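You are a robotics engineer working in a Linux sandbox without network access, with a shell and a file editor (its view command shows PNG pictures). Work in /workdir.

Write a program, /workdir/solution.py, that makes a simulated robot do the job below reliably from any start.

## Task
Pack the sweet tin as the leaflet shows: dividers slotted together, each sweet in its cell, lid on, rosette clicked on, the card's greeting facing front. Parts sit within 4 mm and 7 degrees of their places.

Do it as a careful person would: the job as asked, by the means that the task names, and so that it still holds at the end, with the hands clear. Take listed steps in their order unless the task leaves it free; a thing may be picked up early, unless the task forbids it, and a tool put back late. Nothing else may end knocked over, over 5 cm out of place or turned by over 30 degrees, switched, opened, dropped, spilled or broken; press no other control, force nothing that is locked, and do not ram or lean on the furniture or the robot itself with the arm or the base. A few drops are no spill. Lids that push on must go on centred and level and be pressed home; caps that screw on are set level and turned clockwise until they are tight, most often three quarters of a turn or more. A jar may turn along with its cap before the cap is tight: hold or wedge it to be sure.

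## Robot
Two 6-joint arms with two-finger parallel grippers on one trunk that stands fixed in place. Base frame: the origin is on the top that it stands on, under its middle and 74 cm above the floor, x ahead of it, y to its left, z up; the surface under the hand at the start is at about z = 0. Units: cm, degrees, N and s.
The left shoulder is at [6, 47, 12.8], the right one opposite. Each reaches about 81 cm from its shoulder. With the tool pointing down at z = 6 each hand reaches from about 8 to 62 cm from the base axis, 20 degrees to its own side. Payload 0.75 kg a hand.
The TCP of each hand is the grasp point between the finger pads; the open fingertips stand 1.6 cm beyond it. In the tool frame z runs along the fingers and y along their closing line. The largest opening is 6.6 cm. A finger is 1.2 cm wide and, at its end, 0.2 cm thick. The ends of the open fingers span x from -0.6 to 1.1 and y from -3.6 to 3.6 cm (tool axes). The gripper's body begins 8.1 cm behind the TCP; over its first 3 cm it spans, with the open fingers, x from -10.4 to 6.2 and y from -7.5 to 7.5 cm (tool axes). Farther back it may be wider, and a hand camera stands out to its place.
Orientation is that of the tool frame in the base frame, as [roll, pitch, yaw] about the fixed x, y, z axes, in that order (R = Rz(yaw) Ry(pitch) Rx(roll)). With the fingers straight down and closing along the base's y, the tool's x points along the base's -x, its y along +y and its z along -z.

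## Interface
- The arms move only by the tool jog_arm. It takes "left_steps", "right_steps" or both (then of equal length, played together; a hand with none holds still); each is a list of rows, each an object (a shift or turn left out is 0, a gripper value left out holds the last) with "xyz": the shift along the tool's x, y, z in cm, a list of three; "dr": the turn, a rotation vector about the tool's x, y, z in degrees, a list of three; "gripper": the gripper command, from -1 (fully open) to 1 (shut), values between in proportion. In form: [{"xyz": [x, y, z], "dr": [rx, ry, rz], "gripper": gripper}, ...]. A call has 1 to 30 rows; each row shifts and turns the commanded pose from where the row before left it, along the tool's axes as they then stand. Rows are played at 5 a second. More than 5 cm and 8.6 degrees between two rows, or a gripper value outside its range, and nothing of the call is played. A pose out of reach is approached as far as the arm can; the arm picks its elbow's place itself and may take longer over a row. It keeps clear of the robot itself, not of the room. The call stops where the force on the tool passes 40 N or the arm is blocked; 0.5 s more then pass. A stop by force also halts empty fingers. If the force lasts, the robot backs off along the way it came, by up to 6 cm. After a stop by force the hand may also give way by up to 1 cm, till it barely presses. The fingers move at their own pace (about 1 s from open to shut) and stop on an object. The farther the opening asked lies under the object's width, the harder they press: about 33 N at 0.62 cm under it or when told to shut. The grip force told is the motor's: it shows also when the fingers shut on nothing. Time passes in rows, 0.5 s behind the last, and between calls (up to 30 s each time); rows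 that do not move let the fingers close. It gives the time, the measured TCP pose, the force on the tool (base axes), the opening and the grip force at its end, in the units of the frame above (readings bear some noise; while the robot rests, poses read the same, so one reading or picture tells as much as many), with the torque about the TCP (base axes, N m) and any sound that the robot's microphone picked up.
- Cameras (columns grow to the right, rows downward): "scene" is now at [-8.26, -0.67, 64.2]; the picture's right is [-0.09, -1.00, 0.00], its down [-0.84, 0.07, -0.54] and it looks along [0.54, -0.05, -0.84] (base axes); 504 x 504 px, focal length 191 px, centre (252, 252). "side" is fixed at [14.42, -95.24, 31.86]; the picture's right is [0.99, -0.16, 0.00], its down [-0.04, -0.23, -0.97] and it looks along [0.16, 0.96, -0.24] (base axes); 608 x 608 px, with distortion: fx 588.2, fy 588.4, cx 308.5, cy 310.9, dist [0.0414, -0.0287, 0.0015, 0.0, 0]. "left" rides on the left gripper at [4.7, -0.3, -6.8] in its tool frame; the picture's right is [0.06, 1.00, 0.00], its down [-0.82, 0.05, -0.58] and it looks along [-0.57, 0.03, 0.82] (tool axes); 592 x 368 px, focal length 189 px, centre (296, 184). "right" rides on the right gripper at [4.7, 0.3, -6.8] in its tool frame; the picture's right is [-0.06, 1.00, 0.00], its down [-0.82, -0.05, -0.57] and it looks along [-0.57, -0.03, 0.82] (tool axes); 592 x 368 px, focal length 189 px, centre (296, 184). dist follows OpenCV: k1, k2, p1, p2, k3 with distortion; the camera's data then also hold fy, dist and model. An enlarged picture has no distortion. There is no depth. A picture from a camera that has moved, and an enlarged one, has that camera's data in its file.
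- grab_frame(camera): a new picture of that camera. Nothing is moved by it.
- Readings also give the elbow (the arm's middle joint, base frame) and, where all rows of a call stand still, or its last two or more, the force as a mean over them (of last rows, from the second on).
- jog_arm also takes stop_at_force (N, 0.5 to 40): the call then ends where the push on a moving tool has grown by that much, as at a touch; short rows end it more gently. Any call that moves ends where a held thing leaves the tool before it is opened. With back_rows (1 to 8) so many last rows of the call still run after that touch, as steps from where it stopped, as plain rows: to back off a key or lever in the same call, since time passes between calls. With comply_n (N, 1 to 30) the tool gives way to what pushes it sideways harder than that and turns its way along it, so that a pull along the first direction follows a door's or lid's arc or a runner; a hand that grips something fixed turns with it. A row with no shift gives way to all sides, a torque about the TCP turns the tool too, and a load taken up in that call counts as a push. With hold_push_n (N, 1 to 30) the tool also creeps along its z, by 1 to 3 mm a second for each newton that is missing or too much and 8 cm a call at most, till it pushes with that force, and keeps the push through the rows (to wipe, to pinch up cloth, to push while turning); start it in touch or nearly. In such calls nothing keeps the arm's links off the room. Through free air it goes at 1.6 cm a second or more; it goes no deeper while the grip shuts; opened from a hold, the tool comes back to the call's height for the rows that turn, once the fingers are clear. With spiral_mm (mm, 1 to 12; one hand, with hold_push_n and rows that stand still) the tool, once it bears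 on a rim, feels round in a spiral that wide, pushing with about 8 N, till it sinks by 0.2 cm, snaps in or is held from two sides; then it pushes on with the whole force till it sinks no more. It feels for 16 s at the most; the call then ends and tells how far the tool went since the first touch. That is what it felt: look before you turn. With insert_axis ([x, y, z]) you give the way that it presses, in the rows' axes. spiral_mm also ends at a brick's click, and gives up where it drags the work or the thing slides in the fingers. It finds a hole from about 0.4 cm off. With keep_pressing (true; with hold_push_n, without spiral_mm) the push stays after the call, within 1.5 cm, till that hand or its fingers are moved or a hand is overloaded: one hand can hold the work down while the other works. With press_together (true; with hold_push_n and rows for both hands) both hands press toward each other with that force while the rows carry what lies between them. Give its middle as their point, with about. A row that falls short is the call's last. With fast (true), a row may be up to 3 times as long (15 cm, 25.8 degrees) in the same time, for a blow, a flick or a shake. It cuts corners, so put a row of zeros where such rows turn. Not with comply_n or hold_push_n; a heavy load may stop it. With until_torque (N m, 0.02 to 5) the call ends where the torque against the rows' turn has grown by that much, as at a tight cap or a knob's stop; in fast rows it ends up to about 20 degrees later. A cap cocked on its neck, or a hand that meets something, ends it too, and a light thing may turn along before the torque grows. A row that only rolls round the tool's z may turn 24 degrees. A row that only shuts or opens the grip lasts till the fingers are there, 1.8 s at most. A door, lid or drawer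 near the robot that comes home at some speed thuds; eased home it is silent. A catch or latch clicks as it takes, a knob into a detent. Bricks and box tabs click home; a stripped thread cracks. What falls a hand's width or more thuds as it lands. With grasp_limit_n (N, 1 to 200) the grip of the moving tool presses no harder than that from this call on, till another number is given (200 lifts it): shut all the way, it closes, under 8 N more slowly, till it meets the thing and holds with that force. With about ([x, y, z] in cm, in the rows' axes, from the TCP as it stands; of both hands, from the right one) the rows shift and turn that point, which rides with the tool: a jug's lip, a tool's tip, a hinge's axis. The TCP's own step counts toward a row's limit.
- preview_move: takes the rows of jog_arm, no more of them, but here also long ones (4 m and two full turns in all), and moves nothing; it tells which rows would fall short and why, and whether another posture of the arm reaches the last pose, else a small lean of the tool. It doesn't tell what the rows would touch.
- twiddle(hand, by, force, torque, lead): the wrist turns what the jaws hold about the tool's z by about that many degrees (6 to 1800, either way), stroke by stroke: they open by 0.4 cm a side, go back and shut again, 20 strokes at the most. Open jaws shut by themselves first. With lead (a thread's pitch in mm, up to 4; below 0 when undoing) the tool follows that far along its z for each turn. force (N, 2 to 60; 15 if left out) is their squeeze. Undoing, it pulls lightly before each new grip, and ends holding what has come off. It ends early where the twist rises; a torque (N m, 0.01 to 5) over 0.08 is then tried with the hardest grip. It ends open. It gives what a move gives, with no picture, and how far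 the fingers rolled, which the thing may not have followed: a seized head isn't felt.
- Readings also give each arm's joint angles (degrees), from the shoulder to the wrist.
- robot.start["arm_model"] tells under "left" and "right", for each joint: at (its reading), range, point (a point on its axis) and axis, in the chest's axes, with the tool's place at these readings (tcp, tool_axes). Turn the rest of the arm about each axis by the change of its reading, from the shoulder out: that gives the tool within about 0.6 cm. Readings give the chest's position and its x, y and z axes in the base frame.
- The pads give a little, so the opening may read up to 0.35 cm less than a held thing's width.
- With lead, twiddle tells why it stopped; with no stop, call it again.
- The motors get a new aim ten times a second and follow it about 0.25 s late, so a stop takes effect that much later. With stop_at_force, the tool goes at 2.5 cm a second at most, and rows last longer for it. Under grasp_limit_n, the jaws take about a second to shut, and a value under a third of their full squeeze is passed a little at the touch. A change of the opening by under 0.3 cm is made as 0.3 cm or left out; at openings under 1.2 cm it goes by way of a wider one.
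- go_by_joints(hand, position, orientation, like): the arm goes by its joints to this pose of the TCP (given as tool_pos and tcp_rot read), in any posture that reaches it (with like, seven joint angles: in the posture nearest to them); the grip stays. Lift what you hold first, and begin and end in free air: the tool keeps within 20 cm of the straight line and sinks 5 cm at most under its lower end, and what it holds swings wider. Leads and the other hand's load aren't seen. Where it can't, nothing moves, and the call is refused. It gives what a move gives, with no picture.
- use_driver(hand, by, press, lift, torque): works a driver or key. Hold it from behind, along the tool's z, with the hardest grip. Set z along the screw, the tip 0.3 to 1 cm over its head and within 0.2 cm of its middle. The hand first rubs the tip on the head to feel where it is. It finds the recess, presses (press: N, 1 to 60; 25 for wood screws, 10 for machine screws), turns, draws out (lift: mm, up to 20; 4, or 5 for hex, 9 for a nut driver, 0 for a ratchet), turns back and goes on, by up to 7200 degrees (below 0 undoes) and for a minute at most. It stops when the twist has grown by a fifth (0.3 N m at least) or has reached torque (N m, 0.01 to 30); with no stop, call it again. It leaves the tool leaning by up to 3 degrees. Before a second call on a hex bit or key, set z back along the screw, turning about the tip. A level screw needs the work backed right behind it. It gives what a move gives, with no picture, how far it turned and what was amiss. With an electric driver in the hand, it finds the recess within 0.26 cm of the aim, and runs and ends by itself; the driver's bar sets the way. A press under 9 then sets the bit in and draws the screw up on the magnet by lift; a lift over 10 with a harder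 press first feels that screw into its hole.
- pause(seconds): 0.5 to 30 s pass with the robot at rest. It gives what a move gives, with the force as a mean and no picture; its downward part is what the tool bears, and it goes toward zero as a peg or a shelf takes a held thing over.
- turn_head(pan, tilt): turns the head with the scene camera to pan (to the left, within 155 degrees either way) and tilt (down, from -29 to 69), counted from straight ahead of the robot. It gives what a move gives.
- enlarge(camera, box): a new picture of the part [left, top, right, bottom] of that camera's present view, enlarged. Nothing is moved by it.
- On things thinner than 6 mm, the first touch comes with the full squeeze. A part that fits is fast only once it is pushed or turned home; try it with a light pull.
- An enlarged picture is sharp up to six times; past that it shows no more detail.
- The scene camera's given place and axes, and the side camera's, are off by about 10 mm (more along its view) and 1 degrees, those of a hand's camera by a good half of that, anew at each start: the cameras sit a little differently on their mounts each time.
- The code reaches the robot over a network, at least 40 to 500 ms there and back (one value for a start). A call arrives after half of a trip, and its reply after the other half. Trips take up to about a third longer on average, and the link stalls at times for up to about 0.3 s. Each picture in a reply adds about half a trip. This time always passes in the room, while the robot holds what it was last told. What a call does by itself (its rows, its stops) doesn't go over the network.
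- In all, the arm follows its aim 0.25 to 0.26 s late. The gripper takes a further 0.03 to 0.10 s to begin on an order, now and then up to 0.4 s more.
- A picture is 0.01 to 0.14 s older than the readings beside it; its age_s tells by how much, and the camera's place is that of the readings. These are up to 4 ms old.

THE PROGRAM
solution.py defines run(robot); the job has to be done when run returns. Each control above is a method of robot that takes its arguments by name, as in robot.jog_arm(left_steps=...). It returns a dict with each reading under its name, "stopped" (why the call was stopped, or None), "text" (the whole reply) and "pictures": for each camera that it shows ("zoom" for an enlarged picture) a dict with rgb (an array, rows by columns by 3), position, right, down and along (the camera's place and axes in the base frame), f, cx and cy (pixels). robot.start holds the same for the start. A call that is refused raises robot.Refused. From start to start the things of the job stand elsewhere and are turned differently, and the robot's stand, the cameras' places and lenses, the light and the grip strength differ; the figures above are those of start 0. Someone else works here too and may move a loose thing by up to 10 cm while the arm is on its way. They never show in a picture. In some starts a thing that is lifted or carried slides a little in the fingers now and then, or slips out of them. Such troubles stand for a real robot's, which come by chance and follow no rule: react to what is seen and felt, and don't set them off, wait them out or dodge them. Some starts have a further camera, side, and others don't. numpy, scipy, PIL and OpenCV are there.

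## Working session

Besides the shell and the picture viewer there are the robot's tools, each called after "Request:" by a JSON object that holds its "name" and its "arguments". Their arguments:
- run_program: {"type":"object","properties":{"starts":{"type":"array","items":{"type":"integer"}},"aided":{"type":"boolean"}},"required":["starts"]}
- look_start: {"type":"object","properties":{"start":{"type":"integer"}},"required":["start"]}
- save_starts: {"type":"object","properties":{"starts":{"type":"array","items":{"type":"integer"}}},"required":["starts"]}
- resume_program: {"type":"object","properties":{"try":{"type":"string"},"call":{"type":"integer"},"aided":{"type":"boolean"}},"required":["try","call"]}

Start 0 reads:
time: 0.0
left_tool_pos: [34.36, 8.55, 21.48]
left_tcp_rot: [179.3, -0.5, -180.0]
left_ft_force: [-0.3, -0.3, -0.8]
left_moment: [-0.06, -0.04, 0.01]
left_grip_width: 6.6
left_finger_force: 0.0
left_joint angles: [53.6, 25.7, 0.0, 56.3, 0.0, 98.9, 53.5]
left_elbow: [16.91, 32.21, 37.29]
right_tool_pos: [35.28, -22.56, 25.21]
right_tcp_rot: [-179.6, -0.4, -179.9]
right_ft_force: [-0.2, 0.2, 0.3]
right_moment: [-0.01, -0.01, 0.01]
right_grip_width: 6.6
right_finger_force: 0.1
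right_joint angles: [39.9, 4.9, 0.0, 79.4, 0.0, 96.3, 39.7]
right_elbow: [12.49, -41.59, 42.18]
chest position: [-0.01, -0.01, 12.79]
chest axes: [[1.0, 0.0, 0.0], [0.0, 1.0, 0.0], [0.0, 0.0, 1.0]]
head pan, tilt: [-4.9, 57.4]
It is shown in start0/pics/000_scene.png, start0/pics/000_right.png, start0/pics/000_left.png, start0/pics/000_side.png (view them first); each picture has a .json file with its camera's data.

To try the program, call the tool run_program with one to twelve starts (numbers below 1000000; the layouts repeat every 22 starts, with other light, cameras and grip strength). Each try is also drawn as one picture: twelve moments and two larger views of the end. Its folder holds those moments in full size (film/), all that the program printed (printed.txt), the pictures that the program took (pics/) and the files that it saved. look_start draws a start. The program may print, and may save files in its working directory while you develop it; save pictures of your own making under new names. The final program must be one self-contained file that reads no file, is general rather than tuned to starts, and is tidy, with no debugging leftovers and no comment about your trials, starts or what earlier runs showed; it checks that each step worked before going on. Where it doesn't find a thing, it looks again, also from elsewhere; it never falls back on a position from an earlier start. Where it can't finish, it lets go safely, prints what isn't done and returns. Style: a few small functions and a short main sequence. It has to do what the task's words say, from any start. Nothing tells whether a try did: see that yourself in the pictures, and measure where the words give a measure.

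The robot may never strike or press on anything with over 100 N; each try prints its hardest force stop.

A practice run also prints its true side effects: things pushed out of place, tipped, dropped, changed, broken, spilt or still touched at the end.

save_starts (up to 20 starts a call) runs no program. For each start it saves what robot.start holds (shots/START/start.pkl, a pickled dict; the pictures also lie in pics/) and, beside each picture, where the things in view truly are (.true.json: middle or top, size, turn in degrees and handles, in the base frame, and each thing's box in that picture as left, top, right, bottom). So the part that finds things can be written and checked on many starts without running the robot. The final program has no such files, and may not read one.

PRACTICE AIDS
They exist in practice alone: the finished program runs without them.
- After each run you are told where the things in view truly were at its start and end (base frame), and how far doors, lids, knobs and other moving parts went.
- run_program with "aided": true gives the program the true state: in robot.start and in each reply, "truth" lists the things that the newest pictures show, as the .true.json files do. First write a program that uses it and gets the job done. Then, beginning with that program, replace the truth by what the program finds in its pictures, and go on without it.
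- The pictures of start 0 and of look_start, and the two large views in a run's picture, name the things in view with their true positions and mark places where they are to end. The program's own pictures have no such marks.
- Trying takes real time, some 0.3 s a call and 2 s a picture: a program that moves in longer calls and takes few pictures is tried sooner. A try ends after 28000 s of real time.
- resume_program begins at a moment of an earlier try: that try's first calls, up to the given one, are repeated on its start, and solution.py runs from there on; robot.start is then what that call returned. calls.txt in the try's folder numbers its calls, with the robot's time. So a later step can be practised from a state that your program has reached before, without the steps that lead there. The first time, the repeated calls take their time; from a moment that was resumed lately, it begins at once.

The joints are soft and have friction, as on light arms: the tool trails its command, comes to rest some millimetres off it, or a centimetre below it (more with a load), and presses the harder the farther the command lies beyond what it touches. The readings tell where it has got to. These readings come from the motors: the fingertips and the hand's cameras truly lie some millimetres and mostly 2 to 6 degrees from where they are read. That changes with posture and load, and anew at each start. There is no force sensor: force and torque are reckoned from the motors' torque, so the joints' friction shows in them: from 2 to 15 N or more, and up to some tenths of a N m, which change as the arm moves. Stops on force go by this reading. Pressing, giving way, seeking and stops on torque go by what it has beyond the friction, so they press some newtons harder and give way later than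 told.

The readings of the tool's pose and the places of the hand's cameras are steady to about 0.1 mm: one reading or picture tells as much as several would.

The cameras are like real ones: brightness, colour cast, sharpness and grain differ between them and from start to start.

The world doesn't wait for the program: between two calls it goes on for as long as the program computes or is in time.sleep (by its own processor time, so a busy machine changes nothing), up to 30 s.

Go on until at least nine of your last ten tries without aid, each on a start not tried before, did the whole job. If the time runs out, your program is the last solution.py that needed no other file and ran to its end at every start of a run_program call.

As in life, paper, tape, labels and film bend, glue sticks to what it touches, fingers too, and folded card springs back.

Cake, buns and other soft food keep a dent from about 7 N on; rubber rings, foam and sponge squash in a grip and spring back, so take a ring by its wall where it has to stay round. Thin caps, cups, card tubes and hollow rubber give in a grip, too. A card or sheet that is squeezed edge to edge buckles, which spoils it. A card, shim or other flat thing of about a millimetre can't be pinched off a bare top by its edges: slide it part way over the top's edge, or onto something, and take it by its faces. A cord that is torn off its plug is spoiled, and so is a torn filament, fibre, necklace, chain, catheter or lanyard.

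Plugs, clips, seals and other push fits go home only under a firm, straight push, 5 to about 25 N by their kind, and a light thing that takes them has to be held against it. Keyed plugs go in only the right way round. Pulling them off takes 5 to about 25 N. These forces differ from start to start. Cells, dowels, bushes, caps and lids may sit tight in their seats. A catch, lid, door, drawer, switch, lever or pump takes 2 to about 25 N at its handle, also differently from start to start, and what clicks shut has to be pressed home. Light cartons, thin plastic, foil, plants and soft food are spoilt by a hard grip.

```bash
cd /workdir; ls -laR . | head -50; cat start0/pics/*.json; nproc; python3 -c "import cv2, numpy, scipy; print(cv2.__version__, numpy.__version__, scipy.__version__)"
```

```text
.:
total 16
drwxr-xr-x  4 agent agent 4096 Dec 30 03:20 .
drwxr-xr-x 22 root  root  4096 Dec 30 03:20 ..
drwxr-xr-x  2 agent agent 4096 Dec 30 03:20 pics
drwxr-xr-x  3 agent agent 4096 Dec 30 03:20 start0

./pics:
total 8
drwxr-xr-x 2 agent agent 4096 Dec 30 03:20 .
drwxr-xr-x 4 agent agent 4096 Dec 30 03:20 ..

./start0:
total 12
drwxr-xr-x 3 agent agent 4096 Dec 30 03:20 .
drwxr-xr-x 4 agent agent 4096 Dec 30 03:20 ..
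drwxr-xr-x 2 agent agent 4096 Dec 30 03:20 pics

./start0/pics:
total 1584
drwxr-xr-x 2 agent agent   4096 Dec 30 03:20 .
drwxr-xr-x 3 agent agent   4096 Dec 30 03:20 ..
-rw-r--r-- 1 agent agent    193 Jan  1  1970 000_left.json
-rw-r--r-- 1 agent agent 343237 Jan  1  1970 000_left.png
-rw-r--r-- 1 agent agent    197 Jan  1  1970 000_right.json
-rw-r--r-- 1 agent agent 292637 Jan  1  1970 000_right.png
-rw-r--r-- 1 agent agent    193 Jan  1  1970 000_scene.json
-rw-r--r-- 1 agent agent 358350 Jan  1  1970 000_scene.png
-rw-r--r-- 1 agent agent    270 Jan  1  1970 000_side.json
-rw-r--r-- 1 agent agent 594567 Jan  1  1970 000_side.png
{"position": [29.64, 8.14, 28.35], "right": [-0.0598, 0.9981, 0.013], "down": [0.8223, 0.0419, 0.5675], "along": [0.5659, 0.0446, -0.8232], "f": 189.1, "cx": 296.0, "cy": 184.0, "age_s": 0.042}{"position": [30.51, -22.29, 32.09], "right": [0.0573, 0.9984, -0.0073], "down": [0.8215, -0.043, 0.5686], "along": [0.5674, -0.0385, -0.8226], "f": 189.1, "cx": 296.0, "cy": 184.0, "age_s": 0.049}{"position": [-8.26, -0.67, 64.2], "right": [-0.0858, -0.9963, 0.0], "down": [-0.8392, 0.0723, -0.539], "along": [0.537, -0.0463, -0.8423], "f": 190.6, "cx": 252.0, "cy": 252.0, "age_s": 0.031}{"position": [14.42, -95.24, 31.86], "right": [0.9869, -0.1614, 0.0], "down": [-0.038, -0.2322, -0.9719], "along": [0.1569, 0.9592, -0.2352], "f": 588.2, "cx": 308.5, "cy": 310.9, "fy": 588.4, "dist": [0.0414, -0.0287, 0.0015, 0.0, 0], "model": "radial", "age_s": 0.064}2
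4.12.0 2.3.5 1.16.1
```

View /workdir/start0/pics/000_scene.png

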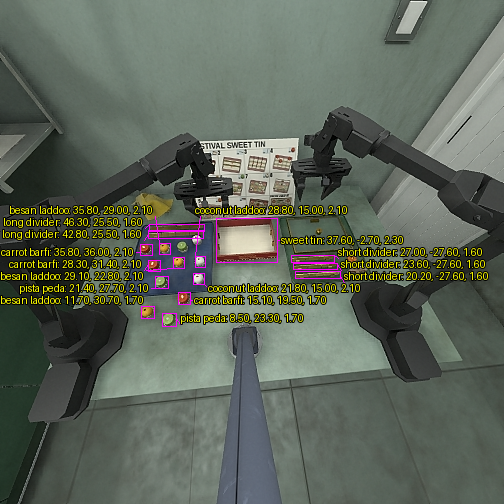

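View /workdir/start0/pics/000_right.png

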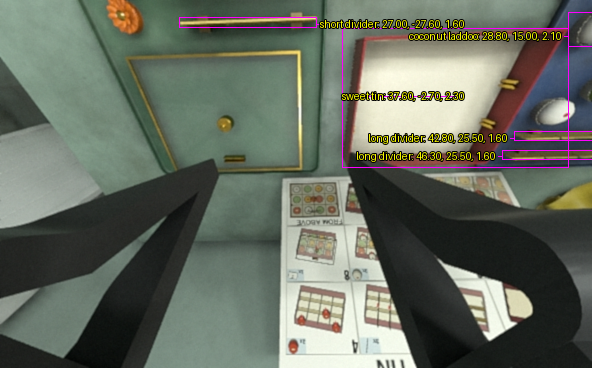

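View /workdir/start0/pics/000_left.png

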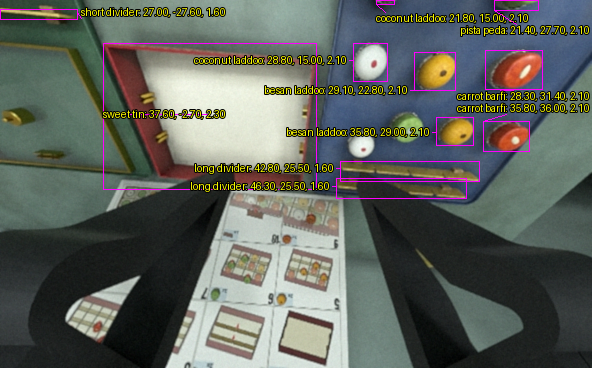

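View /workdir/start0/pics/000_side.png

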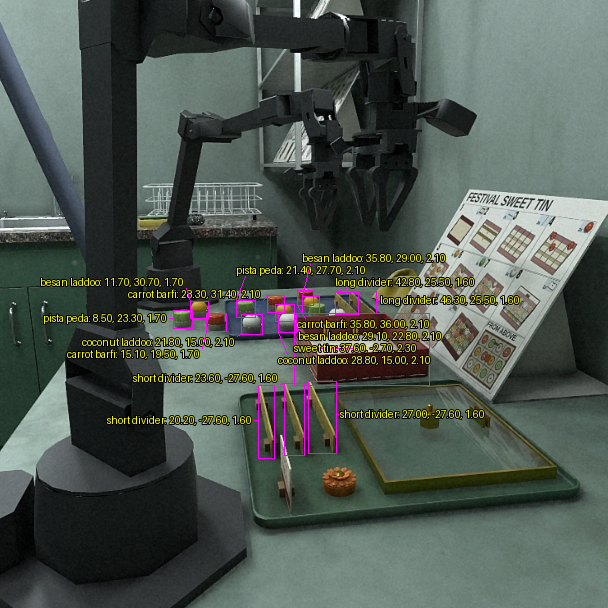

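Request:
{"name": "save_starts", "arguments": {"starts": [0,1,2,3,4,5,6,7,8,9,10,11]}}

```text
shots/0: start.pkl, pics/000_scene.true.json, pics/000_right.true.json, pics/000_left.true.json, pics/000_side.true.json
shots/1: start.pkl, pics/000_scene.true.json, pics/000_right.true.json, pics/000_left.true.json, pics/000_side.true.json
shots/2: start.pkl, pics/000_scene.true.json, pics/000_right.true.json, pics/000_left.true.json, pics/000_side.true.json
shots/3: start.pkl, pics/000_scene.true.json, pics/000_right.true.json, pics/000_left.true.json, pics/000_side.true.json
shots/4: start.pkl, pics/000_scene.true.json, pics/000_right.true.json, pics/000_left.true.json, pics/000_side.true.json
shots/5: start.pkl, pics/000_scene.true.json, pics/000_right.true.json, pics/000_left.true.json, pics/000_side.true.json
shots/6: start.pkl, pics/000_scene.true.json, pics/000_right.true.json, pics/000_left.true.json, pics/000_side.true.json
shots/7: start.pkl, pics/000_scene.true.json, pics/000_right.true.json, pics/000_left.true.json, pics/000_side.true.json
shots/8: start.pkl, pics/000_scene.true.json, pics/000_right.true.json, pics/000_left.true.json, pics/000_side.true.json
shots/9: start.pkl, pics/000_scene.true.json, pics/000_right.true.json, pics/000_left.true.json, pics/000_side.true.json
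shots/10: start.pkl, pics/000_scene.true.json, pics/000_right.true.json, pics/000_left.true.json, pics/000_side.true.json
shots/11: start.pkl, pics/000_scene.true.json, pics/000_right.true.json, pics/000_left.true.json, pics/000_side.true.json
```

```bash
cd /workdir; ls shots/0 shots/0/pics; cat shots/0/pics/000_scene.true.json; echo; cat shots/0/pics/000_side.true.json | head -c 3000; python3 -c "
import pickle
d=pickle.load(open('shots/0/start.pkl','rb'))
for k,v in d.items():
    if k=='pictures':
        for c,p in v.items(): print(c,{a:(b.shape if hasattr(b,'shape') and b.ndim>1 else b) for a,b in p.items()})
    else: print(k, v)
"
```

```text
shots/0:
pics
start.pkl

shots/0/pics:
000_left.json
000_left.png
000_left.true.json
000_right.json
000_right.png
000_right.true.json
000_scene.json
000_scene.png
000_scene.true.json
000_side.json
000_side.png
000_side.true.json
{"time_s": 0.0, "things": [{"name": "sweet tin", "centre": [37.6, -2.7, 2.3], "size": [22.6, 17.1, 4.6], "yaw": -90.0, "tilt": 0, "foot_top_z": [0.0, 4.6], "box": [216, 218, 277, 262]}, {"name": "long divider", "centre": [42.8, 25.5, 1.6], "size": [21.8, 0.2, 2.4], "yaw": -90.0, "tilt": 0, "foot_top_z": [0.4, 2.8], "box": [148, 230, 203, 238]}, {"name": "long divider", "centre": [46.3, 25.5, 1.6], "size": [21.8, 0.2, 2.4], "yaw": -90.0, "tilt": 0, "foot_top_z": [0.4, 2.8], "box": [149, 224, 204, 231]}, {"name": "short divider", "centre": [20.2, -27.6, 1.6], "size": [16.3, 0.2, 2.4], "yaw": -90.0, "tilt": 0, "foot_top_z": [0.4, 2.8], "box": [295, 271, 340, 278]}, {"name": "short divider", "centre": [23.6, -27.6, 1.6], "size": [16.3, 0.2, 2.4], "yaw": -90.0, "tilt": 0, "foot_top_z": [0.4, 2.8], "box": [293, 263, 337, 269]}, {"name": "short divider", "centre": [27.0, -27.6, 1.6], "size": [16.3, 0.2, 2.4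], "yaw": -90.0, "tilt": 0, "foot_top_z": [0.4, 2.8], "box": [291, 255, 334, 262]}, {"name": "carrot barfi", "centre": [28.3, 31.4, 2.1], "size": [3.8, 3.8, 3.3], "yaw": 180.0, "tilt": 0, "foot_top_z": [0.4, 3.7], "box": [148, 260, 160, 271]}, {"name": "pista peda", "centre": [8.5, 23.3, 1.7], "size": [3.8, 3.8, 3.3], "yaw": 55.0, "tilt": 0, "foot_top_z": [0.0, 3.3], "box": [162, 313, 176, 326]}, {"name": "coconut laddoo", "centre": [21.8, 15.0, 2.1], "size": [3.8, 3.8, 3.3], "yaw": 98.0, "tilt": 0, "foot_top_z": [0.4, 3.7], "box": [193, 273, 204, 284]}, {"name": "carrot barfi", "centre": [15.1, 19.5, 1.7], "size": [3.8, 3.8, 3.3], "yaw": -160.0, "tilt": 0, "foot_top_z": [0.0, 3.3], "box": [178, 292, 190, 304]}, {"name": "besan laddoo", "centre": [11.7, 30.7, 1.7], "size": [3.8, 3.8, 3.3], "yaw": 67.0, "tilt": 0, "foot_top_z": [0.0, 3.3], "box": [141, 306, 154, 318]}, {"name": "carrot barfi", "centre": [35.8, 36.0, 2.1], "size": [3.8, 3.8, 3.3], "yaw": 51.0, "tilt": 0, "foot_top_z": [0.4, 3.7], "box": [140, 244, 152, 255]}, {"name": "besan laddoo", "centre": [29.1, 22.8, 2.1], "size": [3.8, 3.8, 3.3], "yaw": 87.0, "tilt": 0, "foot_top_z": [0.4, 3.7], "box": [173, 257, 184, 268]}, {"name": "pista peda", "centre": [21.4, 27.7, 2.1], "size": [3.8, 3.8, 3.3], "yaw": 114.0, "tilt": 0, "foot_top_z": [0.4, 3.7], "box": [155, 276, 168, 288]}, {"name": "coconut laddoo", "centre": [28.8, 15.0, 2.1], "size": [3.8, 3.8, 3.3], "yaw": 4.0, "tilt": 0, "foot_top_z": [0.4, 3.7], "box": [195, 256, 205, 267]}, {"name": "besan laddoo", "centre": [35.8, 29.0, 2.1], "size": [3.8, 3.8, 3.3], "yaw": 98.0, "tilt": 0, "foot_top_z": [0.4, 3.7], "box": [159, 243, 170, 254]}]}
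{"time_s": 0.0, "things": [{"name": "sweet tin", "centre": [37.6, -2.7, 2.3], "size": [22.6, 17.1, 4.6], "yaw": -90.0, "tilt": 0, "foot_top_z": [0.0, 4.6], "box": [294, 313, 429, 385]}, {"name": "long divider", "centre": [42.8, 25.5, 1.6], "size": [21.8, 0.2, 2.4], "yaw": -90.0, "tilt": 0, "foot_top_z": [0.4, 2.8], "box": [335, 292, 358, 314]}, {"name": "long divider", "centre": [46.3, 25.5, 1.6], "size": [21.8, 0.2, 2.4], "yaw": -90.0, "tilt": 0, "foot_top_z": [0.4, 2.8], "box": [349, 291, 376, 313]}, {"name": "short divider", "centre": [20.2, -27.6, 1.6], "size": [16.3, 0.2, 2.4], "yaw": -90.0, "tilt": 0, "foot_top_z": [0.4, 2.8], "box": [258, 385, 274, 458]}, {"name": "short divider", "centre": [23.6, -27.6, 1.6], "size": [16.3, 0.2, 2.4], "yaw": -90.0, "tilt": 0, "foot_top_z": [0.4, 2.8], "box": [284, 383, 304, 455]}, {"name": "short divider", "centre": [27.0, -27.6, 1.6], "size": [16.3, 0.2, 2.4], "yaw": -90.0, "tilt": 0, "foot_top_z": [0.4, 2.8], "box": [308, 381, 336, 453]}, {"name": "carrot barfi", "centre": [28.3, 31.4, 2.1], "size": [3.8, 3.8, 3.3], "yaw": 180.0, "tilt": 0, "foot_top_z": [0.4, 3.7], "box": [267, 295, 284, 312]}, {"name": "pista peda", "centre": [8.5, 23.3, 1.7], "size": [3.8, 3.8, 3.3], "yaw": 55.0, "tilt": 0, "foot_top_z": [0.0, 3.3], "box": [173, 310, 192, 328]}, {"name": "coconut laddoo", "centre": [21.8, 15.0, 2.1], "size": [3.8, 3.8, 3.3], "yaw": 98.0, "tilt": 0, "foot_top_z": [0.4, 3.7], "box": [241, 314, 262, 334]}, {"name": "carrot barfi", "centre": [15.1, 19.5, 1.7], "size": [3.8, 3.8, 3.3], "yaw": -160.0, "tilt": 0, "foot_top_z": [0.0, 3.3], "box": [206, 313, 226, 331]}, {"name": "besan laddoo", "centre": [11.7, 30.7, 1.7], "size": [3.8, 3.8, 3.3], "yaw": 67.0, "tilt": 0, "foot_top_z": [0.0, 3.3], "box": [190, 301, 208, 318]}, {"name":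 "carrot barfi", "centre": [35.8, 36.0, 2.1], "size": [3.8, 3.8, 3.3], "yaw": 51.0, "tilt": 0, "foot_top_z": [0.4, 3.7], "box": [297, 290, 313, 305]}, {"name": "besan laddoo", "centre": [29.1, 22.8, 2.1], "size": [3.8, 3.8, 3.3], "yaw": 87.0, "tilt": 0, "foot_top_z": [0.4, 3.7], "box": [275, 304, 294, 321]}, {"name": "pista peda", "centre": [21.4, 27.7, 2.1], "size": [3.8, 3.8, 3.3], "yaw": 114.0, "tilt": 0, "foot_top_z": [0.4, 3.7], "box": [236, 300, 255, 317]}, {"name": "coconut laddoo", "centre": [28.8, 15.0, 2.1], "size": [3.8, 3.8, 3.3], "yaw": 4.0, "tilt": 0, "foot_top_z": [0.4, 3.7], "box": [278, 313, 296, 332]}, {"name": "besan laddoo", "centre": [35.8, 29.0, 2.1], "size": [3.8, 3.8, 3.3], "yaw": 98.0, "tilt": 0, "foot_top_z": [0.4, 3.7], "box": [302, 296, 319, 313]}]}stopped None
text time: 0.0
left_tool_pos: [34.36, 8.55, 21.48]
left_tcp_rot: [179.3, -0.5, -180.0]
left_ft_force: [-0.3, -0.3, -0.8]
left_moment: [-0.06, -0.04, 0.01]
left_grip_width: 6.6
left_finger_force: 0.0
left_joint angles: [53.6, 25.7, 0.0, 56.3, 0.0, 98.9, 53.5]
left_elbow: [16.91, 32.21, 37.29]
right_tool_pos: [35.28, -22.56, 25.21]
right_tcp_rot: [-179.6, -0.4, -179.9]
right_ft_force: [-0.2, 0.2, 0.3]
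right_moment: [-0.01, -0.01, 0.01]
right_grip_width: 6.6
right_finger_force: 0.1
right_joint angles: [39.9, 4.9, 0.0, 79.4, 0.0, 96.3, 39.7]
right_elbow: [12.49, -41.59, 42.18]
chest position: [-0.01, -0.01, 12.79]
chest axes: [[1.0, 0.0, 0.0], [0.0, 1.0, 0.0], [0.0, 0.0, 1.0]]
head pan, tilt: [-4.9, 57.4]
time 0.0
left_tool_pos [34.36, 8.55, 21.48]
left_tcp_rot [179.3, -0.5, -180.0]
left_ft_force [-0.3, -0.3, -0.8]
left_moment [-0.06, -0.04, 0.01]
left_grip_width 6.6
left_finger_force 0.0
left_joint angles [53.6, 25.7, 0.0, 56.3, 0.0, 98.9, 53.5]
left_elbow [16.91, 32.21, 37.29]
right_tool_pos [35.28, -22.56, 25.21]
right_tcp_rot [-179.6, -0.4, -179.9]
right_ft_force [-0.2, 0.2, 0.3]
right_moment [-0.01, -0.01, 0.01]
right_grip_width 6.6
right_finger_force 0.1
right_joint angles [39.9, 4.9, 0.0, 79.4, 0.0, 96.3, 39.7]
right_elbow [12.49, -41.59, 42.18]
chest position [-0.01, -0.01, 12.79]
chest axes [[1.0, 0.0, 0.0], [0.0, 1.0, 0.0], [0.0, 0.0, 1.0]]
head pan, tilt [-4.9, 57.4]
scene {'position': array([-8.26, -0.67, 64.2 ]), 'right': array([-0.0858, -0.9963,  0.    ]), 'down': array([-0.8392,  0.0723, -0.539 ]), 'along': array([ 0.537 , -0.0463, -0.8423]), 'f': 190.6, 'cx': 252.0, 'cy': 252.0, 'age_s': 0.031, 'rgb': (504, 504, 3)}
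right {'position': array([ 30.51, -22.29,  32.09]), 'right': array([ 0.0573,  0.9984, -0.0073]), 'down': array([ 0.8215, -0.043 ,  0.5686]), 'along': array([ 0.5674, -0.0385, -0.8226]), 'f': 189.1, 'cx': 296.0, 'cy': 184.0, 'age_s': 0.049, 'rgb': (368, 592, 3)}
left {'position': array([29.64,  8.14, 28.35]), 'right': array([-0.0598,  0.9981,  0.013 ]), 'down': array([0.8223, 0.0419, 0.5675]), 'along': array([ 0.5659,  0.0446, -0.8232]), 'f': 189.1, 'cx': 296.0, 'cy': 184.0, 'age_s': 0.042, 'rgb': (368, 592, 3)}
side {'position': array([ 14.42, -95.24,  31.86]), 'right': array([ 0.9869, -0.1614,  0.    ]), 'down': array([-0.038 , -0.2322, -0.9719]), 'along': array([ 0.1569,  0.9592, -0.2352]), 'f': 588.2, 'cx': 308.5, 'cy': 310.9, 'fy': 588.4, 'dist': array([ 0.0414, -0.0287,  0.0015,  0.    ,  0.    ]), 'model': 'radial', 'age_s': 0.064, 'rgb': (608, 608, 3)}
arm_model {'left': {'at': [53.59, 25.69, 0.0, 56.3, 0.01, 98.88, 53.5], 'range': [[-175.0, 175.0], [-104.0, 70.0], [0.0, 0.0], [2.0, 178.0], [-175.0, 175.0], [-105.0, 126.0], [-175.0, 175.0]], 'point': [[6.0, 47.0, -4.8], [6.0, 47.0, 0.0], [6.0, 47.0, 0.0], [16.9, 32.22, 24.46], [28.66, 16.28, 27.25], [34.53, 8.31, 28.64], [34.44, 8.43, 18.17]], 'axis': [[0.0, 0.0, -1.0], [0.8048, 0.5935, 0.0], [0.0, 0.0, 0.0], [0.8048, 0.5935, 0.0], [-0.5877, 0.797, -0.1395], [0.8048, 0.5935, -0.0002], [0.0091, -0.0121, 0.9999]], 'slides': [False, False, False, False, False, False, False], 'tcp': [34.36, 8.55, 8.67], 'tool_axes': [[-1.0, 0.0008, 0.0084], [0.0009, 0.9999, 0.0121], [-0.0083, 0.0121, -0.9999]]}, 'right': {'at': [39.88, 4.87, 0.0, 79.4, -0.04, 96.34, 39.74], 'range': [[-175.0, 175.0], [-104.0, 70.0], [0.0, 0.0], [2.0, 178.0], [-175.0, 175.0], [-105.0, 126.0], [-175.0, 175.0]], 'point': [[6.0, -47.0, -4.8], [6.0, -47.0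, 0.0], [6.0, -47.0, 0.0], [12.51, -41.56, 29.39], [27.78, -28.8, 31.39], [35.42, -22.42, 32.38], [35.33, -22.5, 21.91]], 'axis': [[0.0, 0.0, 1.0], [-0.6412, 0.7674, 0.0], [0.0, 0.0, 0.0], [-0.6412, 0.7674, 0.0], [0.7636, 0.638, 0.0998], [-0.6411, 0.7674, -0.0006], [-0.0078, -0.0073, -0.9999]], 'slides': [False, False, False, False, False, False, False], 'tcp': [35.27, -22.57, 12.41], 'tool_axes': [[-1.0, -0.0016, 0.007], [-0.0017, 1.0, -0.0073], [-0.007, -0.0073, -0.9999]]}}
```

Request:
{"name": "save_starts", "arguments": {"starts": [12,13,14,15,16,17,18,19,20,21]}}

```text
shots/12: start.pkl, pics/000_scene.true.json, pics/000_right.true.json, pics/000_left.true.json, pics/000_side.true.json
shots/13: start.pkl, pics/000_scene.true.json, pics/000_right.true.json, pics/000_left.true.json, pics/000_side.true.json
shots/14: start.pkl, pics/000_scene.true.json, pics/000_right.true.json, pics/000_left.true.json, pics/000_side.true.json
shots/15: start.pkl, pics/000_scene.true.json, pics/000_right.true.json, pics/000_left.true.json, pics/000_side.true.json
shots/16: start.pkl, pics/000_scene.true.json, pics/000_right.true.json, pics/000_left.true.json, pics/000_side.true.json
shots/17: start.pkl, pics/000_scene.true.json, pics/000_right.true.json, pics/000_left.true.json, pics/000_side.true.json
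shots/18: start.pkl, pics/000_scene.true.json, pics/000_right.true.json, pics/000_left.true.json, pics/000_side.true.json
shots/19: start.pkl, pics/000_scene.true.json, pics/000_right.true.json, pics/000_left.true.json, pics/000_side.true.json
shots/20: start.pkl, pics/000_scene.true.json, pics/000_right.true.json, pics/000_left.true.json, pics/000_side.true.json
shots/21: start.pkl, pics/000_scene.true.json, pics/000_right.true.json, pics/000_left.true.json, pics/000_side.true.json
```

```bash
cd /workdir; mkdir -p v; cat > mont.py <<'E'
import sys, cv2, numpy as np
def mont(ims, cols, out, scale=1):
    h=max(i.shape[0] for i in ims); w=max(i.shape[1] for i in ims)
    rows=(len(ims)+cols-1)//cols
    M=np.zeros((rows*h,cols*w,3),np.uint8)
    for k,i in enumerate(ims):
        M[(k//cols)*h:(k//cols)*h+i.shape[0],(k%cols)*w:(k%cols)*w+i.shape[1]]=i
    if scale!=1: M=cv2.resize(M,None,fx=scale,fy=scale,interpolation=cv2.INTER_AREA if scale<1 else cv2.INTER_CUBIC)
    cv2.imwrite(out,M)
E
python3 -c "
import pickle,cv2,json
from mont import mont
ims=[]
for s in range(22):
    d=pickle.load(open(f'shots/{s}/start.pkl','rb'))
    im=d['pictures']['scene']['rgb'][110:370,80:430,::-1].copy()
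    cv2.putText(im,str(s),(5,20),0,0.7,(0,255,255),2)
    ims.append(im)
    print(s,d['left_tool_pos'],d['right_tool_pos'],d['head pan, tilt'],d['chest position'],list(d['pictures']), d['pictures']['scene']['position'],d['pictures']['scene']['f'],d['pictures']['left']['f'])
mont(ims[:12],4,'v/a.png',1.3);mont(ims[12:],4,'v/b.png',1.3)
for s in range(22):
    T={}
    for c in ['scene','left','right','side']:
        try:
            for t in json.load(open(f'shots/{s}/pics/000_{c}.true.json'))['things']:
                T[(t['name'],tuple(t['centre']))]=t
        except Exception as e: pass
    print(s, [(k[0],k[1],t['yaw'],t['size']) for k,t in T.items() if not any(w in k[0] for w in ['barfi','laddoo','peda'])])
"
```

```text
0 [34.36, 8.55, 21.48] [35.28, -22.56, 25.21] [-4.9, 57.4] [-0.01, -0.01, 12.79] ['scene', 'right', 'left', 'side'] [-8.26 -0.67 64.2 ] 190.6 189.1
1 [32.7, 13.56, 21.63] [36.68, -20.18, 21.66] [-4.6, 64.8] [-0.01, 0.0, 12.79] ['scene', 'right', 'left', 'side'] [-9.3  -0.55 63.25] 198.5 189.1
2 [34.11, 9.52, 21.56] [30.18, -18.44, 26.64] [-5.7, 65.4] [-0.01, 0.0, 12.79] ['scene', 'right', 'left', 'side'] [-9.38 -0.66 63.19] 205.2 189.1
3 [32.99, 12.87, 21.65] [32.79, -13.27, 21.65] [2.5, 49.6] [0.0, -0.02, 12.81] ['scene', 'right', 'left', 'side'] [-7.29  0.38 65.32] 209.9 189.1
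4 [32.45, 14.24, 25.32] [34.45, -8.09, 21.41] [2.0, 62.7] [-0.0, 0.01, 12.78] ['scene', 'right', 'left', 'side'] [-8.97  0.24 63.5 ] 202.7 189.1
5 [32.47, 14.26, 27.34] [32.86, -13.1, 21.5] [-2.8, 59.3] [0.0, 0.0, 12.81] ['scene', 'right', 'left', 'side'] [-8.49 -0.37 63.95] 219.6 189.1
6 [30.83, 17.53, 26.4] [34.1, -9.72, 24.22] [0.1, 52.7] [0.01, 0.02, 12.81] ['scene', 'right', 'left', 'side'] [-7.640e+00  2.000e-02  6.485e+01] 205.4 189.1
7 [33.71, 10.99, 26.47] [33.51, -11.51, 23.61] [-3.2, 57.9] [-0.0, 0.01, 12.78] ['scene', 'right', 'left', 'side'] [-8.31 -0.43 64.13] 211.7 189.1
8 [35.45, 22.25, 23.88] [32.95, -12.91, 21.54] [0.6, 62.5] [-0.0, 0.02, 12.82] ['scene', 'right', 'left', 'side'] [-8.93  0.07 63.54] 208.5 189.1
9 [32.82, 13.38, 24.6] [30.82, -17.37, 24.26] [-1.6, 56.5] [-0.01, -0.0, 12.8] ['scene', 'right', 'left', 'side'] [-8.12 -0.23 64.32] 252.8 189.1
10 [34.33, 8.83, 24.35] [32.0, -15.17, 21.57] [-1.5, 56.8] [0.01, -0.0, 12.8] ['scene', 'right', 'left', 'side'] [-8.16 -0.2  64.27] 206.6 189.1
11 [33.77, 10.76, 23.57] [36.49, -20.42, 21.63] [-5.3, 58.8] [0.0, -0.01, 12.8] ['scene', 'right', 'left', 'side'] [-8.45 -0.7  64.  ] 237.3 189.1
12 [30.38, 18.18, 25.7] [28.3, -6.37, 24.74] [-1.4, 49.9] [-0.0, -0.0, 12.79] ['scene', 'right', 'left', 'side'] [-7.31 -0.22 65.27] 207.0 189.1
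13 [40.28, 31.85, 21.61] [39.6, -47.09, 21.25] [10.2, 59.4] [0.02, 0.0, 12.81] ['scene', 'right', 'left', 'side'] [-8.62  1.33 63.92] 215.3 189.1
14 [37.43, 18.73, 21.64] [39.58, -46.95, 21.35] [2.7, 61.5] [-0.0, -0.01, 12.81] ['scene', 'right', 'left', 'side'] [-8.79  0.34 63.66] 228.1 189.1
15 [33.9, 10.24, 21.55] [32.97, -12.89, 26.29] [-4.6, 64.4] [-0.01, -0.0, 12.78] ['scene', 'right', 'left', 'side'] [-9.24 -0.55 63.3 ] 240.3 189.1
16 [32.23, 14.78, 21.57] [32.42, -14.31, 24.93] [3.5, 66.1] [-0.0, 0.0, 12.79] ['scene', 'right', 'left', 'side'] [-9.47  0.4  63.1 ] 212.5 189.1
17 [34.01, 9.9, 25.22] [37.13, -19.26, 21.6] [-4.6, 55.7] [-0.02, -0.01, 12.78] ['scene', 'right', 'left', 'side'] [-8.03 -0.65 64.43] 205.9 189.1
18 [33.17, 12.5, 25.46] [33.75, -10.94, 24.98] [-1.0, 64.8] [-0.01, -0.01, 12.78] ['scene', 'right', 'left', 'side'] [-9.26 -0.12 63.26] 188.3 189.1
19 [34.62, 7.76, 24.74] [31.64, -15.9, 21.61] [-2.8, 54.7] [-0.01, 0.01, 12.79] ['scene', 'right', 'left', 'side'] [-7.9  -0.4  64.57] 236.0 189.1
20 [32.77, 13.49, 21.52] [30.53, -17.98, 29.42] [-3.6, 61.1] [-0.01, -0.0, 12.78] ['scene', 'right', 'left', 'side'] [-8.75 -0.46 63.71] 233.4 189.1
21 [32.47, 14.19, 24.25] [39.63, -46.97, 24.02] [1.4, 54.3] [0.01, 0.01, 12.81] ['scene', 'right', 'left', 'side'] [-7.83  0.21 64.63] 231.1 189.1
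0 [('sweet tin', (37.6, -2.7, 2.3), -90.0, [22.6, 17.1, 4.6]), ('long divider', (42.8, 25.5, 1.6), -90.0, [21.8, 0.2, 2.4]), ('long divider', (46.3, 25.5, 1.6), -90.0, [21.8, 0.2, 2.4]), ('short divider', (20.2, -27.6, 1.6), -90.0, [16.3, 0.2, 2.4]), ('short divider', (23.6, -27.6, 1.6), -90.0, [16.3, 0.2, 2.4]), ('short divider', (27.0, -27.6, 1.6), -90.0, [16.3, 0.2, 2.4])]
1 [('sweet tin', (36.3, -5.4, 2.3), -90.0, [22.6, 17.1, 4.6]), ('long divider', (42.8, 25.5, 1.6), -90.0, [21.8, 0.2, 2.4]), ('long divider', (46.3, 25.5, 1.6), -90.0, [21.8, 0.2, 2.4]), ('short divider', (20.3, -28.0, 1.6), -90.0, [16.3, 0.2, 2.4]), ('short divider', (23.7, -28.0, 1.6), -90.0, [16.3, 0.2, 2.4]), ('short divider', (27.1, -28.0, 1.6), -90.0, [16.3, 0.2, 2.4])]
2 [('sweet tin', (43.6, -5.3, 2.3), -90.0, [22.6, 17.1, 4.6]), ('long divider', (47.8, 25.5, 1.6), -90.0, [21.8, 0.2, 2.4]), ('long divider', (51.3, 25.5, 1.6), -90.0, [21.8, 0.2, 2.4]), ('short divider', (25.3, -28.0, 1.6), -90.0, [16.3, 0.2, 2.4]), ('short divider', (28.7, -28.0, 1.6), -90.0, [16.3, 0.2, 2.4]), ('short divider', (32.1, -28.0, 1.6), -90.0, [16.3, 0.2, 2.4])]
3 [('sweet tin', (40.2, 1.2, 2.3), 3.0, [22.6, 17.1, 4.6]), ('long divider', (47.8, 30.5, 1.6), -90.0, [21.8, 0.2, 2.4]), ('long divider', (51.3, 30.5, 1.6), -90.0, [21.8, 0.2, 2.4]), ('short divider', (25.3, -23.0, 1.6), -90.0, [16.3, 0.2, 2.4]), ('short divider', (28.7, -23.0, 1.6), -90.0, [16.3, 0.2, 2.4]), ('short divider', (32.1, -23.0, 1.6), -90.0, [16.3, 0.2, 2.4])]
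4 [('sweet tin', (41.6, 0.9, 2.3), -94.0, [22.6, 17.1, 4.6]), ('long divider', (47.8, 30.5, 1.6), -90.0, [21.8, 0.2, 2.4]), ('long divider', (51.3, 30.5, 1.6), -90.0, [21.8, 0.2, 2.4]), ('short divider', (25.3, -23.0, 1.6), -90.0, [16.3, 0.2, 2.4]), ('short divider', (28.7, -23.0, 1.6), -90.0, [16.3, 0.2, 2.4]), ('short divider', (32.1, -23.0, 1.6), -90.0, [16.3, 0.2, 2.4])]
5 [('sweet tin', (39.9, -3.4, 2.3), -92.0, [22.6, 17.1, 4.6]), ('long divider', (47.8, 25.5, 1.6), -90.0, [21.8, 0.2, 2.4]), ('long divider', (51.3, 25.5, 1.6), -90.0, [21.8, 0.2, 2.4]), ('short divider', (25.3, -28.0, 1.6), -90.0, [16.3, 0.2, 2.4]), ('short divider', (28.7, -28.0, 1.6), -90.0, [16.3, 0.2, 2.4]), ('short divider', (32.1, -28.0, 1.6), -90.0, [16.3, 0.2, 2.4])]
6 [('sweet tin', (43.1, 1.7, 2.3), -89.0, [22.6, 17.1, 4.6]), ('long divider', (47.8, 30.5, 1.6), -90.0, [21.8, 0.2, 2.4]), ('long divider', (51.3, 30.5, 1.6), -90.0, [21.8, 0.2, 2.4]), ('short divider', (25.3, -23.0, 1.6), -90.0, [16.3, 0.2, 2.4]), ('short divider', (28.7, -23.0, 1.6), -90.0, [16.3, 0.2, 2.4]), ('short divider', (32.1, -23.0, 1.6), -90.0, [16.3, 0.2, 2.4])]
7 [('sweet tin', (37.0, -2.5, 2.3), -91.0, [22.6, 17.1, 4.6]), ('long divider', (42.8, 25.5, 1.6), -90.0, [21.8, 0.2, 2.4]), ('long divider', (46.3, 25.5, 1.6), -90.0, [21.8, 0.2, 2.4]), ('short divider', (20.3, -28.0, 1.6), -90.0, [16.3, 0.2, 2.4]), ('short divider', (23.7, -28.0, 1.6), -90.0, [16.3, 0.2, 2.4]), ('short divider', (27.1, -28.0, 1.6), -90.0, [16.3, 0.2, 2.4])]
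8 [('sweet tin', (42.7, 1.1, 2.3), -91.0, [22.6, 17.1, 4.6]), ('long divider', (47.8, 30.5, 1.6), -90.0, [21.8, 0.2, 2.4]), ('long divider', (51.3, 30.5, 1.6), -90.0, [21.8, 0.2, 2.4]), ('short divider', (25.3, -23.0, 1.6), -90.0, [16.3, 0.2, 2.4]), ('short divider', (28.7, -23.0, 1.6), -90.0, [16.3, 0.2, 2.4]), ('short divider', (32.1, -23.0, 1.6), -90.0, [16.3, 0.2, 2.4])]
9 [('sweet tin', (37.0, -2.7, 2.3), -89.0, [22.6, 17.1, 4.6]), ('long divider', (42.8, 25.5, 1.6), -90.0, [21.8, 0.2, 2.4]), ('long divider', (46.3, 25.5, 1.6), -90.0, [21.8, 0.2, 2.4]), ('short divider', (20.3, -28.0, 1.6), -90.0, [16.3, 0.2, 2.4]), ('short divider', (23.7, -28.0, 1.6), -90.0, [16.3, 0.2, 2.4]), ('short divider', (27.1, -28.0, 1.6), -90.0, [16.3, 0.2, 2.4])]
10 [('sweet tin', (36.7, -3.9, 2.3), -88.0, [22.6, 17.1, 4.6]), ('long divider', (42.8, 25.5, 1.6), -90.0, [21.8, 0.2, 2.4]), ('long divider', (46.3, 25.5, 1.6), -90.0, [21.8, 0.2, 2.4]), ('short divider', (20.3, -28.0, 1.6), -90.0, [16.3, 0.2, 2.4]), ('short divider', (23.7, -28.0, 1.6), -90.0, [16.3, 0.2, 2.4]), ('short divider', (27.1, -28.0, 1.6), -90.0, [16.3, 0.2, 2.4])]
11 [('sweet tin', (41.6, -4.0, 2.3), -94.0, [22.6, 17.1, 4.6]), ('long divider', (47.8, 25.5, 1.6), -90.0, [21.8, 0.2, 2.4]), ('long divider', (51.3, 25.5, 1.6), -90.0, [21.8, 0.2, 2.4]), ('short divider', (25.3, -28.0, 1.6), -90.0, [16.3, 0.2, 2.4]), ('short divider', (28.7, -28.0, 1.6), -90.0, [16.3, 0.2, 2.4]), ('short divider', (32.1, -28.0, 1.6), -90.0, [16.3, 0.2, 2.4])]
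12 [('sweet tin', (43.6, 1.1, 2.3), -86.0, [22.6, 17.1, 4.6]), ('long divider', (47.8, 30.5, 1.6), -90.0, [21.8, 0.2, 2.4]), ('long divider', (51.3, 30.5, 1.6), -90.0, [21.8, 0.2, 2.4]), ('short divider', (25.3, -23.0, 1.6), -90.0, [16.3, 0.2, 2.4]), ('short divider', (28.7, -23.0, 1.6), -90.0, [16.3, 0.2, 2.4]), ('short divider', (32.1, -23.0, 1.6), -90.0, [16.3, 0.2, 2.4])]
13 [('sweet tin', (43.0, 5.7, 2.3), -92.0, [22.6, 17.1, 4.6]), ('long divider', (47.8, 35.5, 1.6), -90.0, [21.8, 0.2, 2.4]), ('long divider', (51.3, 35.5, 1.6), -90.0, [21.8, 0.2, 2.4]), ('short divider', (25.3, -18.0, 1.6), -90.0, [16.3, 0.2, 2.4]), ('short divider', (28.7, -18.0, 1.6), -90.0, [16.3, 0.2, 2.4]), ('short divider', (32.1, -18.0, 1.6), -90.0, [16.3, 0.2, 2.4])]
14 [('sweet tin', (40.5, 0.9, 2.3), -96.0, [22.6, 17.1, 4.6]), ('long divider', (47.8, 30.5, 1.6), -90.0, [21.8, 0.2, 2.4]), ('long divider', (51.3, 30.5, 1.6), -90.0, [21.8, 0.2, 2.4]), ('short divider', (25.3, -23.0, 1.6), -90.0, [16.3, 0.2, 2.4]), ('short divider', (28.7, -23.0, 1.6), -90.0, [16.3, 0.2, 2.4]), ('short divider', (32.1, -23.0, 1.6), -90.0, [16.3, 0.2, 2.4])]
15 [('sweet tin', (40.5, -3.3, 2.3), -93.0, [22.6, 17.1, 4.6]), ('long divider', (47.8, 25.5, 1.6), -90.0, [21.8, 0.2, 2.4]), ('long divider', (51.3, 25.5, 1.6), -90.0, [21.8, 0.2, 2.4]), ('short divider', (25.3, -28.0, 1.6), -90.0, [16.3, 0.2, 2.4]), ('short divider', (28.7, -28.0, 1.6), -90.0, [16.3, 0.2, 2.4]), ('short divider', (32.1, -28.0, 1.6), -90.0, [16.3, 0.2, 2.4])]
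16 [('sweet tin', (43.7, 0.7, 2.3), -89.0, [22.6, 17.1, 4.6]), ('long divider', (47.8, 30.5, 1.6), -90.0, [21.8, 0.2, 2.4]), ('long divider', (51.3, 30.5, 1.6), -90.0, [21.8, 0.2, 2.4]), ('short divider', (25.3, -23.0, 1.6), -90.0, [16.3, 0.2, 2.4]), ('short divider', (28.7, -23.0, 1.6), -90.0, [16.3, 0.2, 2.4]), ('short divider', (32.1, -23.0, 1.6), -90.0, [16.3, 0.2, 2.4])]
17 [('sweet tin', (37.8, -4.3, 2.3), -86.0, [22.6, 17.1, 4.6]), ('long divider', (42.8, 25.5, 1.6), -90.0, [21.8, 0.2, 2.4]), ('long divider', (46.3, 25.5, 1.6), -90.0, [21.8, 0.2, 2.4]), ('short divider', (20.3, -28.0, 1.6), -90.0, [16.3, 0.2, 2.4]), ('short divider', (23.7, -28.0, 1.6), -90.0, [16.3, 0.2, 2.4]), ('short divider', (27.1, -28.0, 1.6), -90.0, [16.3, 0.2, 2.4])]
18 [('sweet tin', (42.4, 1.3, 2.3), -90.0, [22.6, 17.1, 4.6]), ('long divider', (38.5, 39.8, 1.6), 0.0, [21.8, 0.2, 2.4]), ('long divider', (38.5, 43.3, 1.6), 0.0, [21.8, 0.2, 2.4]), ('short divider', (25.3, -23.0, 1.6), -90.0, [16.3, 0.2, 2.4]), ('short divider', (28.7, -23.0, 1.6), -90.0, [16.3, 0.2, 2.4]), ('short divider', (32.1, -23.0, 1.6), -90.0, [16.3, 0.2, 2.4])]
19 [('sweet tin', (41.2, -3.6, 2.3), -97.0, [22.6, 17.1, 4.6]), ('long divider', (47.8, 25.5, 1.6), -90.0, [21.8, 0.2, 2.4]), ('long divider', (51.3, 25.5, 1.6), -90.0, [21.8, 0.2, 2.4]), ('short divider', (25.3, -28.0, 1.6), -90.0, [16.3, 0.2, 2.4]), ('short divider', (28.7, -28.0, 1.6), -90.0, [16.3, 0.2, 2.4]), ('short divider', (32.1, -28.0, 1.6), -90.0, [16.3, 0.2, 2.4])]
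20 [('sweet tin', (34.9, -4.3, 2.3), -97.0, [22.6, 17.1, 4.6]), ('long divider', (42.8, 25.5, 1.6), -90.0, [21.8, 0.2, 2.4]), ('long divider', (46.3, 25.5, 1.6), -90.0, [21.8, 0.2, 2.4]), ('short divider', (20.3, -28.0, 1.6), -90.0, [16.3, 0.2, 2.4]), ('short divider', (23.7, -28.0, 1.6), -90.0, [16.3, 0.2, 2.4]), ('short divider', (27.1, -28.0, 1.6), -90.0, [16.3, 0.2, 2.4])]
21 [('sweet tin', (40.3, 1.7, 2.3), -96.0, [22.6, 17.1, 4.6]), ('long divider', (47.8, 30.5, 1.6), -90.0, [21.8, 0.2, 2.4]), ('long divider', (51.3, 30.5, 1.6), -90.0, [21.8, 0.2, 2.4]), ('short divider', (25.3, -23.0, 1.6), -90.0, [16.3, 0.2, 2.4]), ('short divider', (28.7, -23.0, 1.6), -90.0, [16.3, 0.2, 2.4]), ('short divider', (32.1, -23.0, 1.6), -90.0, [16.3, 0.2, 2.4])]
```

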